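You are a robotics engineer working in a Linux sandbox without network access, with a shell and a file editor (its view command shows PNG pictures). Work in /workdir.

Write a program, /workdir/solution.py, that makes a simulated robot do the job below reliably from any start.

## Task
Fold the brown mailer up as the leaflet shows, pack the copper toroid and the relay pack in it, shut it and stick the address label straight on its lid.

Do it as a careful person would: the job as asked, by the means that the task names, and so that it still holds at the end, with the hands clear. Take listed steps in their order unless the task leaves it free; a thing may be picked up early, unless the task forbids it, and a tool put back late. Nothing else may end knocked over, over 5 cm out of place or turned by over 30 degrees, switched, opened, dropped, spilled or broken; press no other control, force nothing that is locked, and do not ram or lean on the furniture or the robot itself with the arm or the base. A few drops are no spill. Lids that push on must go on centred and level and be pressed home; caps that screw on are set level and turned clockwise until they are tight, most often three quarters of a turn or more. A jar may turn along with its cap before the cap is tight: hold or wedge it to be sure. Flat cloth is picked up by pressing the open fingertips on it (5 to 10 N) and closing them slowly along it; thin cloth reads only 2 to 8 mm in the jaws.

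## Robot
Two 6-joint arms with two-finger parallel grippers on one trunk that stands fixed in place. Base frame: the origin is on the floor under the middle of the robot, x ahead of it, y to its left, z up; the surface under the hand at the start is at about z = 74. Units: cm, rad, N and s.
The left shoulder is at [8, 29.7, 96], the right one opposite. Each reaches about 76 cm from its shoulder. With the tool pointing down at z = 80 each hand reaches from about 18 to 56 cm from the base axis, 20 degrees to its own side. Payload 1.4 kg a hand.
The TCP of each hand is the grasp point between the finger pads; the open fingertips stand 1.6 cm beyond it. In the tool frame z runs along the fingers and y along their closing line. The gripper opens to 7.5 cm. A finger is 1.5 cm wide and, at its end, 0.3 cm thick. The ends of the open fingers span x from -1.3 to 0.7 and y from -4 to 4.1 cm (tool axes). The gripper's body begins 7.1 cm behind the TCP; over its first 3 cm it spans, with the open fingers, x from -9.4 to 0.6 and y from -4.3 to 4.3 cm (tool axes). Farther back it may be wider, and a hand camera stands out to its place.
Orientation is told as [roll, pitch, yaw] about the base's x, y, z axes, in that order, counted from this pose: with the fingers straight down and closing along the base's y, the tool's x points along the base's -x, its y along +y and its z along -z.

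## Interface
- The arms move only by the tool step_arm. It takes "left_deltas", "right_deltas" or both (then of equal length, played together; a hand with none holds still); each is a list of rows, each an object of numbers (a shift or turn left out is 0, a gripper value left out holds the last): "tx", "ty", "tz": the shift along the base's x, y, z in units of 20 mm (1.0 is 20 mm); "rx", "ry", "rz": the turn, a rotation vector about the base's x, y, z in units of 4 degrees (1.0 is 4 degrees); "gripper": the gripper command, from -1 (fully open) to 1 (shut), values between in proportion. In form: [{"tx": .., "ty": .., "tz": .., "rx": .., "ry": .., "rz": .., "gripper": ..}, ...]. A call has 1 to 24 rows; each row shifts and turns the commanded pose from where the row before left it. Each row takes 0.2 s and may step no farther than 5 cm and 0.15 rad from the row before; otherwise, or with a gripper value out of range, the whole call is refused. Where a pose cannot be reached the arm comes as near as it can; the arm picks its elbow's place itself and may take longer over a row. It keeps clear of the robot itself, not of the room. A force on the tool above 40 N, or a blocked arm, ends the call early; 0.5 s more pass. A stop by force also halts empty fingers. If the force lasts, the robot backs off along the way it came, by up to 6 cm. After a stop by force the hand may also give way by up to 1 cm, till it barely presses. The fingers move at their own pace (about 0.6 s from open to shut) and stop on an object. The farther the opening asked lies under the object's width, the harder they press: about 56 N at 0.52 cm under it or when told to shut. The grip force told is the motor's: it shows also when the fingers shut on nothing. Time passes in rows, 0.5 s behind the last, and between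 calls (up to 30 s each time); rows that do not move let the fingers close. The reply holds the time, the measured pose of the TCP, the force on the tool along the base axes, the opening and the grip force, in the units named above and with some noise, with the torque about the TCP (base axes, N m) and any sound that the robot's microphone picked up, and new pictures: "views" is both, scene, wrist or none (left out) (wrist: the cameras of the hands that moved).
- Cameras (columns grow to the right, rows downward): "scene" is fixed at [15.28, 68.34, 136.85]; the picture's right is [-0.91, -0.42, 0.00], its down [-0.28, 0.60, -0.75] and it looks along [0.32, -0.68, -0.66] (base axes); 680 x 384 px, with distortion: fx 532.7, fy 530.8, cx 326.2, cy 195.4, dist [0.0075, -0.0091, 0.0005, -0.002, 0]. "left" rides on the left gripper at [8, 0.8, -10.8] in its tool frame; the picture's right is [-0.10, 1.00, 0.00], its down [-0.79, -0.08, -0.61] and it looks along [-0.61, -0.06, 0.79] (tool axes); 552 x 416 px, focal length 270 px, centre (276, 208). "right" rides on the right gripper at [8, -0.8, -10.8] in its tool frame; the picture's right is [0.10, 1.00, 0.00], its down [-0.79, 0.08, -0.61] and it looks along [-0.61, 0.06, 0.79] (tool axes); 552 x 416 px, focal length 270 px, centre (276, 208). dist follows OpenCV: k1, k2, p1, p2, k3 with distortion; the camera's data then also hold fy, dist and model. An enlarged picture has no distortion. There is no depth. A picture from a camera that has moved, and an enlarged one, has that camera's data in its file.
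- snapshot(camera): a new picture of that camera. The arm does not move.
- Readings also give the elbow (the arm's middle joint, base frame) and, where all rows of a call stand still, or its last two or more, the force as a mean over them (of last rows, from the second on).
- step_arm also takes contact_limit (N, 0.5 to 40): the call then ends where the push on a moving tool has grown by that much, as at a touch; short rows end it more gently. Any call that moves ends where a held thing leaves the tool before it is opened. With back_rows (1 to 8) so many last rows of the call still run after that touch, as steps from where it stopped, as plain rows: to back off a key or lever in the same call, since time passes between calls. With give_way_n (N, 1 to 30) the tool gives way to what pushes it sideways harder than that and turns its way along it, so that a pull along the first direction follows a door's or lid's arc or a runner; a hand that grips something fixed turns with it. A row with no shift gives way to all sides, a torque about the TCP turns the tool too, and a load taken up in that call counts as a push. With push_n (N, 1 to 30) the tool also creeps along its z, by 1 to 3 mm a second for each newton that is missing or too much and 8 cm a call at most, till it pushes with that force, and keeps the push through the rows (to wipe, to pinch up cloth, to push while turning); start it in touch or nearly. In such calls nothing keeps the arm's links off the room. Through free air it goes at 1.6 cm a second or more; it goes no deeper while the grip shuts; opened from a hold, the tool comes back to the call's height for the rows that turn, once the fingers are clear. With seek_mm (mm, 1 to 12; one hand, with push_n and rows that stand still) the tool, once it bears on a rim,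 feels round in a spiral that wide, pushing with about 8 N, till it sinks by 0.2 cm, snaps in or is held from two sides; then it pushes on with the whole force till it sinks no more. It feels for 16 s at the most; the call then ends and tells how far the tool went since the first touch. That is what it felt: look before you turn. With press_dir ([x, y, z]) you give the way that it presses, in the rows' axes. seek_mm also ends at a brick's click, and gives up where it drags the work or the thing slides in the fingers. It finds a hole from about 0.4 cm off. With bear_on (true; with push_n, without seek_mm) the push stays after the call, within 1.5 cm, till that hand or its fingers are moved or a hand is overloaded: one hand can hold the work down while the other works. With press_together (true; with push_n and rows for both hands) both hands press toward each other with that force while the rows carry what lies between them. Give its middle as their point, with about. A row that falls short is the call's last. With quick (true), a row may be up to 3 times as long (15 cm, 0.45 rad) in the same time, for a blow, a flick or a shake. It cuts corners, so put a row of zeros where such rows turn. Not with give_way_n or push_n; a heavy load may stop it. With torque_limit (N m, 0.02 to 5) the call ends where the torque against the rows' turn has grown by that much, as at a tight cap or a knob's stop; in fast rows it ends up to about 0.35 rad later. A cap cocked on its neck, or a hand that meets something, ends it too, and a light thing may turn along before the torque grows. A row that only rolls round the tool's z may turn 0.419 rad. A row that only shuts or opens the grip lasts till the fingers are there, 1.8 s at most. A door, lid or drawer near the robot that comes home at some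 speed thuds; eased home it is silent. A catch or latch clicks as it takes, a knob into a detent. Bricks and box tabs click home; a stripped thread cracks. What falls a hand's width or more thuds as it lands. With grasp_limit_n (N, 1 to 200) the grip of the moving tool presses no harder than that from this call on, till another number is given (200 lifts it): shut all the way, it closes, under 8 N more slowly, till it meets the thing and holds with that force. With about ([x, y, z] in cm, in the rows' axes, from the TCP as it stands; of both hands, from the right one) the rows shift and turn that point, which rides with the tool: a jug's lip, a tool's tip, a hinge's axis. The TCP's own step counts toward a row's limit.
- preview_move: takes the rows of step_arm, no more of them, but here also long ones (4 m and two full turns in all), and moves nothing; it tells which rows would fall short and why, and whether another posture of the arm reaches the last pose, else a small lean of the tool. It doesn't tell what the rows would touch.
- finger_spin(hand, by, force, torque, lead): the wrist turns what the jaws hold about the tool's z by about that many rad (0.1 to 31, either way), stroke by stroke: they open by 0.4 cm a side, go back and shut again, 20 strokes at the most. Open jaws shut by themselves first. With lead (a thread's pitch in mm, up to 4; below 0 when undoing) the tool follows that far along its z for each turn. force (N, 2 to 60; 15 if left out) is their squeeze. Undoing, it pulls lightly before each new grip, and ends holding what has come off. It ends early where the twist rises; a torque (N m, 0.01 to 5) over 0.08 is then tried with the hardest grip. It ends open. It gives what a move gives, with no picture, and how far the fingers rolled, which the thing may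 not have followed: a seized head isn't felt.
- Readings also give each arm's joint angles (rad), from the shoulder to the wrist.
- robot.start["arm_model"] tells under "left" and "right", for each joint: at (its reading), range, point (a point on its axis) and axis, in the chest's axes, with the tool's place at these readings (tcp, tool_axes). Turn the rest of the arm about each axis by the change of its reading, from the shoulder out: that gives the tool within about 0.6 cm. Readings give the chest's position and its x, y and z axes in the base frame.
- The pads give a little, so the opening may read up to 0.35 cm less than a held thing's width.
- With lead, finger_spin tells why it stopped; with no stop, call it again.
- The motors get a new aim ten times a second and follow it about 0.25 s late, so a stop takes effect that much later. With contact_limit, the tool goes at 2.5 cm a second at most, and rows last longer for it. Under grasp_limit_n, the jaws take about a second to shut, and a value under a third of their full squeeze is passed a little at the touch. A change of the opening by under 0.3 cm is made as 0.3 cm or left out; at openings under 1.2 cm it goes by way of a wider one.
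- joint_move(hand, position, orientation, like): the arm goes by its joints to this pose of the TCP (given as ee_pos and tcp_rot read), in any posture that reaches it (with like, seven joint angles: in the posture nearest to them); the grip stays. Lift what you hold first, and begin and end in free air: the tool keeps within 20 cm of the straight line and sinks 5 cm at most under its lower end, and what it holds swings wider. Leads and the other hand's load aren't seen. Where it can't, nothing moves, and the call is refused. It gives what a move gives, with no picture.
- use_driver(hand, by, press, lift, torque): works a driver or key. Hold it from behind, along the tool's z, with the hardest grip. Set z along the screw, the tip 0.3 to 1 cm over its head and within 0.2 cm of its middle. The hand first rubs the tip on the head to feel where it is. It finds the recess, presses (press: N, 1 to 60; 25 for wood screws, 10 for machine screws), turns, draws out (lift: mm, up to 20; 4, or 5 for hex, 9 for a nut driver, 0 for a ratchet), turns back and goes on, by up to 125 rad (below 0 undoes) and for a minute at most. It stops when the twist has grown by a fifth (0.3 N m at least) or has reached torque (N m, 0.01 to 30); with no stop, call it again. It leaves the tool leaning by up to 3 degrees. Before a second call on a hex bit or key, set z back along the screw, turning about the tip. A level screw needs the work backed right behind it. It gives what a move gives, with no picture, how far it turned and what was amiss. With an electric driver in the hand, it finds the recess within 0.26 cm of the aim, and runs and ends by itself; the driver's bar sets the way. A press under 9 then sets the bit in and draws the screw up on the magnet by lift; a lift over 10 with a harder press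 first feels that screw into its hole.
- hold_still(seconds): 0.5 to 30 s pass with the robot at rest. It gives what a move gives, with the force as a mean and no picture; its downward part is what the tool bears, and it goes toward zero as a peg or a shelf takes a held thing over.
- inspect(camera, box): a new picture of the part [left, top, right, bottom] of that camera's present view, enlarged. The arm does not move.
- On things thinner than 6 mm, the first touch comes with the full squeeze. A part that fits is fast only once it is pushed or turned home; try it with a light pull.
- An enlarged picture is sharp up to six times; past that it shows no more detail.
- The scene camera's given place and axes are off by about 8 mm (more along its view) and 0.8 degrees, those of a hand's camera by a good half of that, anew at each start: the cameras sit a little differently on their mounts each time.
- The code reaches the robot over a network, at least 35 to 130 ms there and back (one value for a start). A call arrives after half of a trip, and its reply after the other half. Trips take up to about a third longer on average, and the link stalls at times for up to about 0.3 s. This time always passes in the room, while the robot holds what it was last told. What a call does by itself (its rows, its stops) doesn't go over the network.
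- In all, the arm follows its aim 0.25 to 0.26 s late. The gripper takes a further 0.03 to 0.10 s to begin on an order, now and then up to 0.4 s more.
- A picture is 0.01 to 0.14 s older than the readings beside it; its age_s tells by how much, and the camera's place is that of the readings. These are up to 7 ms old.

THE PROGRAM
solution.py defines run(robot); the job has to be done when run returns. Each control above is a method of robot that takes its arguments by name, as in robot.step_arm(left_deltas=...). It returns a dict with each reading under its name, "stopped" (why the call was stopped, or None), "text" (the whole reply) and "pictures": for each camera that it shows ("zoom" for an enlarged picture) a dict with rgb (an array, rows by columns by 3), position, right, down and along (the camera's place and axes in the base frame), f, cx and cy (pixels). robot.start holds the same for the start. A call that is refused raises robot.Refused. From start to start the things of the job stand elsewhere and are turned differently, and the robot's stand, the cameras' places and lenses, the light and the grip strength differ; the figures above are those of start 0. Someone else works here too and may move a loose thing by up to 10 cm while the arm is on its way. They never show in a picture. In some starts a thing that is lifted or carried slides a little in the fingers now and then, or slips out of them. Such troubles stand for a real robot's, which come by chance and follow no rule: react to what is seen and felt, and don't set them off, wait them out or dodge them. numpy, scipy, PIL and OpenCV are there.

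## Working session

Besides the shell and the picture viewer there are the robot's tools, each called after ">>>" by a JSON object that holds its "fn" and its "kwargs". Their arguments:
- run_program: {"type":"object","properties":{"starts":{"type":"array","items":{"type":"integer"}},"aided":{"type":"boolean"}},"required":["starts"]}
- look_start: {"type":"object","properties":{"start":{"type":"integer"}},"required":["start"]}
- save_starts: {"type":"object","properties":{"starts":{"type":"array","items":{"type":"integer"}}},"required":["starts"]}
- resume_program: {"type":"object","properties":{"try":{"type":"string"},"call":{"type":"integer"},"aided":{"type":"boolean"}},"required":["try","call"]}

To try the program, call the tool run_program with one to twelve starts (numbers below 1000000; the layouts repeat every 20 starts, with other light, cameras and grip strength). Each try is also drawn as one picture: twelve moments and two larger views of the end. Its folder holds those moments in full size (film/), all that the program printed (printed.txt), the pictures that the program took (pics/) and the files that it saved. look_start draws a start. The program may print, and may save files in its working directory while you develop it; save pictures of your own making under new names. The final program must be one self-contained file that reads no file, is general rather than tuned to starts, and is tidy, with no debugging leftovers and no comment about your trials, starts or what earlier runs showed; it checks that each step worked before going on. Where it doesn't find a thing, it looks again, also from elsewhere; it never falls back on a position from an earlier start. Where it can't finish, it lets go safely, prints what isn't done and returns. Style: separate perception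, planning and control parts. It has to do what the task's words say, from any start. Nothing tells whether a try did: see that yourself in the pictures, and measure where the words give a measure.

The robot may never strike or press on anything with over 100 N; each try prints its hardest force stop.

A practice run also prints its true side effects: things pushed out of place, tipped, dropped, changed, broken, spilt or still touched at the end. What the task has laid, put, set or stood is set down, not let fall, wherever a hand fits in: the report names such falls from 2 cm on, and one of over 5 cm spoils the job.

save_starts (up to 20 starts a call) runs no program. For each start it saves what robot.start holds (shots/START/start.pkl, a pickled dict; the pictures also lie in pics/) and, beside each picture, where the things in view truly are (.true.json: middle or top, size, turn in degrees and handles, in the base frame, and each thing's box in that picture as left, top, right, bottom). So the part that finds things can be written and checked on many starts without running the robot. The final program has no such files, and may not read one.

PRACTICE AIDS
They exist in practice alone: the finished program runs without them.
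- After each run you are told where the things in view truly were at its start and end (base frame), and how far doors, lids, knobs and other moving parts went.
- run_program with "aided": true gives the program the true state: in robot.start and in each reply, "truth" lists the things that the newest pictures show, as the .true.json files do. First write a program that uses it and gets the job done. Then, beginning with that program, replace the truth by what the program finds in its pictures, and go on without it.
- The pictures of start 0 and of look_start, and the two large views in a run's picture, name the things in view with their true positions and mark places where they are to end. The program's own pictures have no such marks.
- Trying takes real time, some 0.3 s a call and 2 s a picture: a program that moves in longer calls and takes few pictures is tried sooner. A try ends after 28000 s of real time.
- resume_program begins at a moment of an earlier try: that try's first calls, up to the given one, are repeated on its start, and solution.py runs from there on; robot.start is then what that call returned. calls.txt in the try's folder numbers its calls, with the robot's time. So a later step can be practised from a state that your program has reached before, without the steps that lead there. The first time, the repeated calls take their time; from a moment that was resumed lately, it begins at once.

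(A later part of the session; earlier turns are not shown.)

```bash
cd /workdir && wc -l src/*.py exp/dev.py exp/skills.py
```

```text
  165 src/00_head.py
   86 src/10_mailer.py
  272 src/20_belief.py
  136 src/30_reach.py
   79 src/32_routes.py
  238 src/35_strokes.py
  268 src/36_pushes.py
  192 src/40_control.py
  310 src/50_folding.py
   75 exp/dev.py
   36 exp/skills.py
 1857 total
```

```bash
cd /workdir && cat src/00_head.py src/10_mailer.py
```

```text
"""Folds a roll-end mailer, packs it, shuts it and labels it. Units: cm, rad, N, s."""
import math
import re

import cv2
import numpy as np
from scipy.optimize import least_squares
from scipy.spatial import cKDTree
from scipy.spatial.transform import Rotation

# ---------------------------------------------------------------- geometry

X, Y, Z = np.eye(3)
TOOL_DOWN = np.diag([-1.0, 1.0, -1.0])
TABLE_Z = 74.0
TIP = 1.6  # the fingertips stand this far beyond the TCP
HANDS = ("left", "right")
OTHER = {"left": "right", "right": "left"}
rad, deg = np.radians, np.degrees


class Trouble(Exception):
    """A step did not work out."""


def vec(*values):
    return np.array(values, float)


def unit(v):
    v = np.asarray(v, float)
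    return v / np.linalg.norm(v)


def rot(rotvec):
    """Rotation matrix of a rotation vector."""
    return cv2.Rodrigues(np.asarray(rotvec, float))[0]


def rotvec(matrix):
    return Rotation.from_matrix(matrix).as_rotvec()


def pose(position=(0, 0, 0), rotation=np.eye(3)):
    """Homogeneous transform."""
    t = np.eye(4)
    t[:3, :3] = rotation
    t[:3, 3] = position
    return t


def inv(t):
    return pose(-t[:3, :3].T @ t[:3, 3], t[:3, :3].T)


def apply(t, points):
    return np.asarray(points, float) @ t[:3, :3].T + t[:3, 3]


def turn_about(point, turn):
    """Transform that turns by a rotation vector about a point."""
    r = rot(turn)
    return pose(point - r @ point, r)


def blend(a, b, share):
    """The pose that lies a share of the way from a to b."""
    turn = rotvec(b[:3, :3] @ a[:3, :3].T)
    return pose(a[:3, 3] + share * (b[:3, 3] - a[:3, 3]), rot(share * turn) @ a[:3, :3])


def gap(a, b):
    """Distance and angle between two poses."""
    return np.linalg.norm(a[:3, 3] - b[:3, 3]), np.linalg.norm(rotvec(a[:3, :3] @ b[:3, :3].T))


def wrap(angle):
    return (angle + math.pi) % (2 * math.pi) - math.pi


def inside_polygon(polygon, points):
    a, b = polygon[:, :2], np.roll(polygon[:, :2], -1, 0)
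    x, y = points[:, :1], points[:, 1:2]
    crossing = (b[:, 0] - a[:, 0]) * (y - a[:, 1]) / (b[:, 1] - a[:, 1] + 1e-12) + a[:, 0]
    return np.sum(((a[:, 1] > y) != (b[:, 1] > y)) & (x < crossing), 1) % 2 == 1


def aimed(up, camera):
    """Tool axes with the wrist toward `up` from the fingertips and the camera's side toward `camera`."""
    along = -unit(up)
    side = unit(camera - along * (camera @ along))
    return np.c_[side, np.cross(along, side), along]


def placed(axes, point, own):
    """The tool pose with these axes that puts a point of the tool frame on a given point."""
    return pose(point - axes @ np.asarray(own, float), axes)


def heading(angle):
    return vec(math.cos(angle), math.sin(angle), 0)


def read_pose(reply, hand):
    angles = Rotation.from_euler("xyz", reply[hand + "_tcp_rot"])
    return pose(reply[hand + "_ee_pos"], angles.as_matrix() @ TOOL_DOWN)


class Kinematics:
    """Forward and inverse kinematics of one arm, in the base frame."""

    JOINTS = [0, 1, 3, 4, 5, 6]
    STIFFNESS = vec(80, 80, 80, 10, 10, 10) * 100  # N cm / rad
    FLEX = 0.14  # share of a joint's give that its reading does not show
    LONGEST_LEAD = 9.5  # with its command farther off, an arm counts as blocked

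    def __init__(self, start, hand):
        model = start["arm_model"][hand]
        chest = pose(start["chest position"], np.array(start["chest axes"]).T)
        pick = lambda key: np.array(model[key], float)[self.JOINTS]
        self.hand = hand
        self.rest = pick("at")
        self.limits = pick("range")
        self.points = apply(chest, pick("point"))
        self.axes = np.array([unit(chest[:3, :3] @ a) for a in pick("axis")])
        tool = Rotation.from_matrix(np.array(model["tool_axes"]).T).as_matrix()
        self.tool = chest @ pose(model["tcp"], tool)

    def angles(self, reply):
        return np.array(reply[self.hand + "_joint angles"])[self.JOINTS]

    def chain(self, q):
        """Tool pose, and a point and the axis of each joint."""
        t, points, axes = np.eye(4), [], []
        for point, axis, turn in zip(self.points, self.axes, q - self.rest):
            points.append(apply(t, point))
            axes.append(t[:3, :3] @ axis)
            t = t @ turn_about(point, axis * turn)
        return t @ self.tool, np.array(points), np.array(axes)

    def jacobian(self, q):
        tool, points, axes = self.chain(q)
        return tool, np.vstack([np.cross(axes, tool[:3, 3] - points).T, axes.T])

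    def solve(self, target, seed, steps=30):
        """Joint angles nearest to the target within the limits, and the miss in cm."""
        q = np.array(seed, float)
        weight = vec(1, 1, 1, 15, 15, 15)
        for _ in range(steps):
            tool, jac = self.jacobian(q)
            miss = weight * np.r_[target[:3, 3] - tool[:3, 3], rotvec(target[:3, :3] @ tool[:3, :3].T)]
            if np.linalg.norm(miss) < 0.01:
                break
            jac = jac * weight[:, None]
            step = np.linalg.solve(jac.T @ jac + 0.5 * np.eye(6), jac.T @ miss)
            step *= min(1.0, 0.5 / np.abs(step).max())
            q = np.clip(q + step, *self.limits.T)
        return q, np.linalg.norm(miss)

    def lead(self, q, force, at=(0, 0, TIP)):
        """How far the soft joints' commands must lie beyond q for the fingertips to push with a force."""
        tool, points, axes = self.chain(q)
        levers = np.cross(axes, apply(tool, at) - points)
        lead = levers @ force / self.STIFFNESS * (1 + self.FLEX)
        return lead * min(1.0, self.LONGEST_LEAD / (np.linalg.norm(lead @ levers) + 1e-9))
# ---------------------------------------------------------------- the mailer's shape
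# Its frame: origin under the middle of the base, x to the right, y to the back, z up.

CARD = 0.15
HALF_LENGTH, HALF_WIDTH, HEIGHT = 8.83, 4.55, 5.62
SIDES = {"left": -1, "right": 1}


def _mirrored(half):
    return half + [(-u, v) for u, v in reversed(half)]


def _panels():
    """name: (parent, point on the hinge, hinge axis, outline when flat)."""
    notch = [(1.1 * math.cos(a), -10.2 + 1.1 * math.sin(a)) for a in rad([0, 25, 50, 77])]
    tuck = [(5.07 + 2.2 * math.cos(a), 21.82 + 2.2 * math.sin(a)) for a in rad([0, 22.5, 45, 67.5, 90])]
    panels = {
        "base": (None, (0, 0), X, _mirrored([(8.83, -4.55), (8.83, 4.55)])),
        "front": ("base", (0, -4.55), -X, _mirrored(notch[::-1] + [(8.6, -10.2), (8.6, -4.55)])),
        "back": ("base", (0, 4.55), X, _mirrored([(8.6, 4.55), (8.6, 10.17)])),
        "lid": ("back", (0, 10.17), X, _mirrored([(7.8, 10.17), (7.8, 18.98)])),
        "tuck": ("lid", (0, 18.88), X, _mirrored([(7.27, 18.88)] + tuck)),
    }
    ear = [(8.5, 4.9), (12.25, 4.9), (12.66, 5.3), (12.66, 8.39), (10.2, 9.85), (8.5, 9.97)]
    wing = [(7.7, 10.45), (8.6, 10.6), (9.6, 11.08), (10.64, 11.92), (11.6, 13.0), (12.44, 14.2), (12.44, 16.62),
            (7.7, 18.42)]
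    for side, s in SIDES.items():
        def add(name, parent, outline, hinge):
            points = [(s * u, v) for u, v in outline]
            panels[side + " " + name] = (parent, (s * hinge, 0), -s * Y, points[::s])
        add("outer", "base", [(8.83, -4.72), (14.52, -4.72), (14.52, 4.72), (8.83, 4.72)], 8.83)
        add("top", side + " outer", [(14.44, -4.3), (15.11, -4.3), (15.11, 4.3), (14.44, 4.3)], 14.44)
        add("inner", side + " top", [(15.11, -4.28), (20.58, -4.02), (20.58, 4.02), (15.11, 4.28)], 15.11)
        add("back ear", "back", ear, 8.5)
        add("front ear", "front", [(u, -v) for u, v in reversed(ear)], 8.5)
        add("wing", "lid", wing, 7.7)
    return {name: (parent, vec(*hinge, CARD / 2), axis, np.array([(u, v, CARD / 2) for u, v in outline]))
            for name, (parent, hinge, axis, outline) in panels.items()}


PANELS = _panels()
PANEL_NAMES = list(PANELS)
HINGES = PANEL_NAMES[1:]


def panel_poses(angles):
    """For each panel, the transform from the flat blank to its place at these hinge angles."""
    poses = {"base": np.eye(4)}
    for name in HINGES:
        parent, point, axis, _ = PANELS[name]
        angle = angles.get(name, 0.0)
        poses[name] = poses[parent] @ turn_about(point, axis * angle) if angle else poses[parent]
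    return poses


def family(name):
    """A panel and all that hang on it."""
    return [name] + [member for child in HINGES if PANELS[child][0] == name for member in family(child)]


def _scatter(outline, spacing=0.8):
    edge = [a + (b - a) * share for a, b in zip(outline, np.roll(outline, -1, 0))
            for share in np.arange(0, 1, spacing / np.linalg.norm(b - a))]
    low, high = outline.min(0), outline.max(0)
    grid = np.array([(u, v, low[2]) for u in np.arange(low[0], high[0], spacing) for v in np.arange(low[1], high[1], spacing)])
    return np.vstack([edge, grid[inside_polygon(outline, grid)]])


PANEL_POINTS = {name: _scatter(panel[3]) for name, panel in PANELS.items()}


def mailer_points(angles, names=PANEL_NAMES):
    """Points all over the named panels at these hinge angles."""
    poses = panel_poses(angles)
    return np.vstack([apply(poses[name], PANEL_POINTS[name]) for name in names])


def lies_flat(spot, angles):
    """Whether this spot of the blank still lies on the table."""
    poses, point = panel_poses(angles), vec(*spot, CARD / 2)[None]
    return any(inside_polygon(PANELS[name][3], point)[0] and apply(poses[name], point)[0, 2] < 0.6 for name in PANELS)


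def slope(angles, name):
    """How far a panel has turned from the table."""
    return 0.0 if name == "base" else angles[name] + slope(angles, PANELS[name][0])
```

```bash
cd /workdir && cat src/30_reach.py src/32_routes.py
```

```text
# ---------------------------------------------------------------- planning: what the arms can reach

WRIST = vec(-4.4, 0, -16.62)  # where the last two joints' axes meet, in the tool frame


def _between(a, b, count):
    return [np.asarray(a) + (np.asarray(b) - np.asarray(a)) * share for share in np.linspace(0, 1, count)]


def finger_section(back):
    """A finger's extent along the tool's x, and its thickness, so far behind its tip."""
    return -0.55 - 0.87 * back, 0.6, np.interp(back, [0, 2.6, 7], [0.28, 0.65, 2.1])


def _finger_balls():
    balls = []
    for back in (0.3, 1.1, 2.1, 3.3, 4.7, 6.2, 7.7):
        low, high, thickness = finger_section(back)
        radius = max(thickness / 2, 0.3)
        balls += [(x, thickness / 2, TIP - back, radius)
                  for x in np.linspace(low + radius, high - radius, 2 + int((high - low) / 2.2))]
    balls.append((-8.6, 1.1, -6.3, 1.15))
    return np.vstack([np.array(balls) * [1, side, 1, 1] for side in (-1, 1)])


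# Balls that cover a hand with shut fingers (x, y, z in the tool frame, and radius); the fingers' come first.
FINGER_BALLS = len(_finger_balls())
HAND_BALLS = np.vstack(
    [_finger_balls()] + [(x, y, -8.2, 1.0) for x in (-8.6, -5.9, -3.2, -0.4) for y in (-3.5, -1.2, 1.2, 3.5)]
    + [(-4.4, 0, -12.5, 3.3), (*WRIST, 4.0)] + _between((1.5, 0, -11.7, 0.9), (8.7, 0, -11.7, 1.7), 4))
JAW_SIDES = np.sign(HAND_BALLS[:, 1]) * (np.arange(len(HAND_BALLS)) < FINGER_BALLS)


class Postures:
    """Closed-form joint angles of one arm for an array of tool poses, and balls that cover the arm."""

    UPPER, FORE, FORE_SKEW, LINK = 26.4, 25.22, rad(13.76), 7.39

    def __init__(self, kinematics, tools, widths=0.0):
        side = -SIDES[kinematics.hand]
        column, shoulder_z = kinematics.points[0], kinematics.points[1, 2]
        axes, origin = tools[..., :3, :3], tools[..., :3, 3]
        wrist = origin + axes @ WRIST
        away = (wrist - column) * [1, 1, 0]
        distance = np.linalg.norm(away, axis=-1)
        out = away / distance[..., None]
        across = np.cross(Z, out)
        dot = lambda a, b: np.sum(a * b, -1)
        in_plane = lambda angle: out * np.sin(angle)[..., None] + Z * np.cos(angle)[..., None]
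        along = axes[..., 2]
        dip = (np.arctan2(dot(along, out), along[..., 2]) + rad(80)) % rad(360) - rad(80)
        link, knuckle = in_plane(dip), in_plane(dip + rad(90))
        r, z = distance - self.LINK * np.sin(dip) - 2.0, wrist[..., 2] - self.LINK * np.cos(dip) - shoulder_z
        bend = np.arccos(np.clip((r ** 2 + z ** 2 - self.UPPER ** 2 - self.FORE ** 2) / (2 * self.UPPER * self.FORE), -1, 1))
        lift = np.arctan2(r, z) - np.arctan2(self.FORE * np.sin(bend), self.UPPER + self.FORE * np.cos(bend))
        elbow = bend + self.FORE_SKEW
        spin = np.arctan2(-side * dot(axes[..., 0], np.cross(along, knuckle)), dot(axes[..., 0], knuckle))
        self.q = np.stack([-side * np.arctan2(out[..., 1], out[..., 0]), lift, elbow, dip - lift - elbow,
                           np.arccos(np.clip(-side * dot(along, across), -1, 1)), spin], -1)
        low, high = kinematics.limits.T
        self.margin = np.minimum(np.minimum(self.q - low, high - self.q).min(-1), bend - rad(33))

        fourth, fore = wrist - self.LINK * link, in_plane(lift + bend)
        arm = (_between(fourth - 24 * fore, fourth - 5 * fore, 6) + [fourth - 1.1 * across, fourth + 1.1 * across]
               + _between(fourth + 2 * link - 5.2 * knuckle, wrist - 6.2 * knuckle, 3))
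        own = HAND_BALLS[:, :3] + (np.asarray(widths)[..., None] / 2 * JAW_SIDES)[..., None] * Y
        hand = origin[..., None, :] + own @ np.swapaxes(axes, -1, -2)
        self.centres = np.concatenate([hand, np.stack(arm, -2)], -2)
        self.radii = np.r_[HAND_BALLS[:, 3], [3.0] * 6, [4.3] * 2, [3.7] * 3]


def clearance(a, b, radii):
    """Least distance between two sets of balls; leading axes broadcast."""
    apart = np.linalg.norm(a[..., :, None, :] - b[..., None, :, :], axis=-1)
    return (apart - radii[:, None] - radii[None, :]).min((-1, -2))


TIP_CORNERS = np.array([(x, y, TIP) for x in (-0.55, 0.6) for y in (-0.28, 0.28)])
ARM_GAP = 1.5


def tip_corner(axes, direction):
    """The corner of the shut fingertips that lies farthest along a direction."""
    return TIP_CORNERS[np.argmax(TIP_CORNERS @ axes.T @ direction)]


class Block:
    """An obstacle: a box with a pose and half sizes."""

    def __init__(self, place, half):
        self.place, self.half = place, np.asarray(half, float)

    def distance(self, points):
        beyond = np.abs(apply(inv(self.place), points)) - self.half
        return np.linalg.norm(np.maximum(beyond, 0), axis=-1) + np.minimum(beyond.max(-1), 0)


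class Room:
    """What the arms have to keep clear of."""

    BEAM = Block(pose((0, 0, 81)), (16.6, 43, 5.3))

    def __init__(self, kinematics, belief):
        self.kinematics, self.belief, self.things = kinematics, belief, {}

    def postures(self, hand, tools, widths=0.0):
        return Postures(self.kinematics[hand], np.asarray(tools), widths)

    def commanded(self, hand, steps):
        """The postures that the motors are sent to for these steps: off by the arm's errors, and farther in a push."""
        arm, tools = self.kinematics[hand], []
        for step, q in zip(steps, self.postures(hand, [step.target for step in steps]).q):
            tool = step.target if step.force is None else arm.chain(q + arm.lead(q, step.force, step.at))[0]
            tools.append(twisted(tool, -self.belief.arm_error(hand, error_basis(arm, q, 0))))
        return self.postures(hand, tools, [step.width or 0 for step in steps])

    def body_leeway(self, hand, postures):
        """For each posture, how far (cm) it stays from the robot's body and from the joints' limits."""
        centres, radii, own = postures.centres, postures.radii, slice(len(HAND_BALLS))
        column = np.linalg.norm((centres[..., own, :] - self.kinematics[hand].points[0])[..., :2], axis=-1)
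        return np.minimum.reduce([(self.BEAM.distance(centres) - radii).min(-1), (column - radii[own] - 8).min(-1),
                                  deg(postures.margin) / 5])

    def leeway(self, hand, postures, card=None):
        """The same, with the table, the things on it and these points of card counted in."""
        centres, radii, body = postures.centres, postures.radii, slice(FINGER_BALLS, None)
        gaps = [self.body_leeway(hand, postures), (centres[..., body, 2] - radii[body] - TABLE_Z).min(-1)]
        gaps += [(block.distance(centres) - radii).min(-1) for block in self.things.values()]
        if card is not None and len(card):
            gaps.append((cKDTree(card).query(centres, distance_upper_bound=9)[0] - radii).min(-1))
        return np.minimum.reduce(gaps)

    def allows(self, hand, stroke, card):
        """Whether a hand can go through these steps."""
        postures = self.postures(hand, [step.target for step in stroke], [step.width or 0 for step in stroke])
        return self.leeway(hand, postures, card).min() > 0.4 and self.body_leeway(hand, self.commanded(hand, stroke)).min() > 0.4
def rest_pose(hand, height=94.0):
    """A place for a hand that has nothing to do."""
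    side = -SIDES[hand]
    return pose((36, 30 * side, height), aimed(Z - 0.2 * X, -X + 0.3 * side * Y))


def sweep(room, start, end, stride, turn):
    """Tool poses of both hands on the way between two sets of joint angles, in steps of a given size."""
    poses = lambda share: {hand: room.kinematics[hand].chain(start[hand] + share * (end[hand] - start[hand]))[0]
                           for hand in HANDS}
    coarse = [poses(share) for share in np.linspace(0, 1, 5)]
    steps = np.array([gap(a[hand], b[hand]) for a, b in zip(coarse, coarse[1:]) for hand in HANDS]) / [stride, turn]
    count = max(1, math.ceil(4 * steps.max()))
    return [poses((i + 1) / count) for i in range(count)]


def lifted(room, hand, tool, height):
    """Joint angles with the fingertips at least so high, as nearly over the given pose as the arm can."""
    rise = max(0.0, height - apply(tool, [0, 0, TIP])[2])
    inward = unit((room.kinematics[hand].points[0] - tool[:3, 3]) * [1, 1, 0])
    tilts = [turn_about(tool[:3, 3], np.cross(Z, inward) * rad(tilt)) @ tool for tilt in (0, 10, 20, 30, 40)]
    postures = room.postures(hand, [raised(option, rise) for option in tilts])
    return postures.q[np.argmax(postures.margin > rad(4))]


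def plan_route(room, now, targets, widths, card):
    """Joint angles for both hands from their present poses to the targets, clear of everything."""
    goals = {**now, **targets}
    start, end = ({hand: room.postures(hand, tools[hand]).q for hand in HANDS} for tools in (now, goals))
    rests = {hand: room.postures(hand, rest_pose(hand)).q for hand in HANDS}
    top = max([card[:, 2].max()] + [TABLE_Z + 2]) + 2.5

    def candidates():
        yield [start, end]
        for height in (top, top + 4, top + 9):
            up, over = ({hand: lifted(room, hand, tools[hand], height) if hand in targets else start[hand]
                         for hand in HANDS} for tools in (now, goals))
            yield [start, up, end]
            yield [start, over, end]
            yield [start, up, over, end]
            for hand in targets if len(targets) == 2 else ():
                yield [start, up, {**up, hand: over[hand]}, over, end]
            yield [start, up, {**up, **{hand: rests[hand] for hand in targets}}, over, end]

    def leeways(tools):
        postures = {hand: room.postures(hand, [stage[hand] for stage in tools], widths[hand]) for hand in HANDS}
        apart = clearance(postures["left"].centres, postures["right"].centres, postures["left"].radii)
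        return np.array([room.leeway(hand, postures[hand], card) for hand in targets] + [apart - 0.5])

    needed = np.minimum(leeways([now, goals]).min(1) - 0.15, 1.5)
    best = (-np.inf, None)
    for route in candidates():
        tools = [stage for a, b in zip(route, route[1:]) for stage in sweep(room, a, b, 2.0, 0.15)]
        spare = (leeways(tools).min(1) - needed).min()
        if spare >= 0:
            return route
        best = max(best, (spare, route), key=lambda pair: pair[0])
    if best[0] < -1.0:
        raise Trouble("no clear way for the hands")
    return best[1]


def standing_card(frame, states, without=()):
    """Points of the panels that stand clear of the table, for each of these sets of hinge angles."""
    points = np.vstack([mailer_points(angles, [name for name in PANEL_NAMES if name not in without]) for angles in states])
    return apply(frame, points[points[:, 2] > 0.6])


def choose_hold(room, hand, frame, holds, stroke, states):
    """The first of these holds that leaves room for the other hand's stroke and for the panels it moves, or None."""
    postures = room.postures(hand, frame @ np.array([[hold.tool, hold.approach] for hold in holds]), holds[0].width)
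    fit = room.leeway(hand, postures, standing_card(frame, states, holds[0].touched)).min(1) > 0.6
    worker = room.commanded(OTHER[hand], [step.within(frame) for step in stroke])
    for index in np.flatnonzero(fit):
        if clearance(postures.centres[index, :, None], worker.centres, worker.radii).min() > ARM_GAP:
            pushing = room.commanded(hand, [Step(holds[index].tool, force=holds[index].force).within(frame)])
            if room.body_leeway(hand, pushing).min() > 0.4 and clearance(pushing.centres, worker.centres, worker.radii).min() > ARM_GAP:
                return holds[index]
    return None
```

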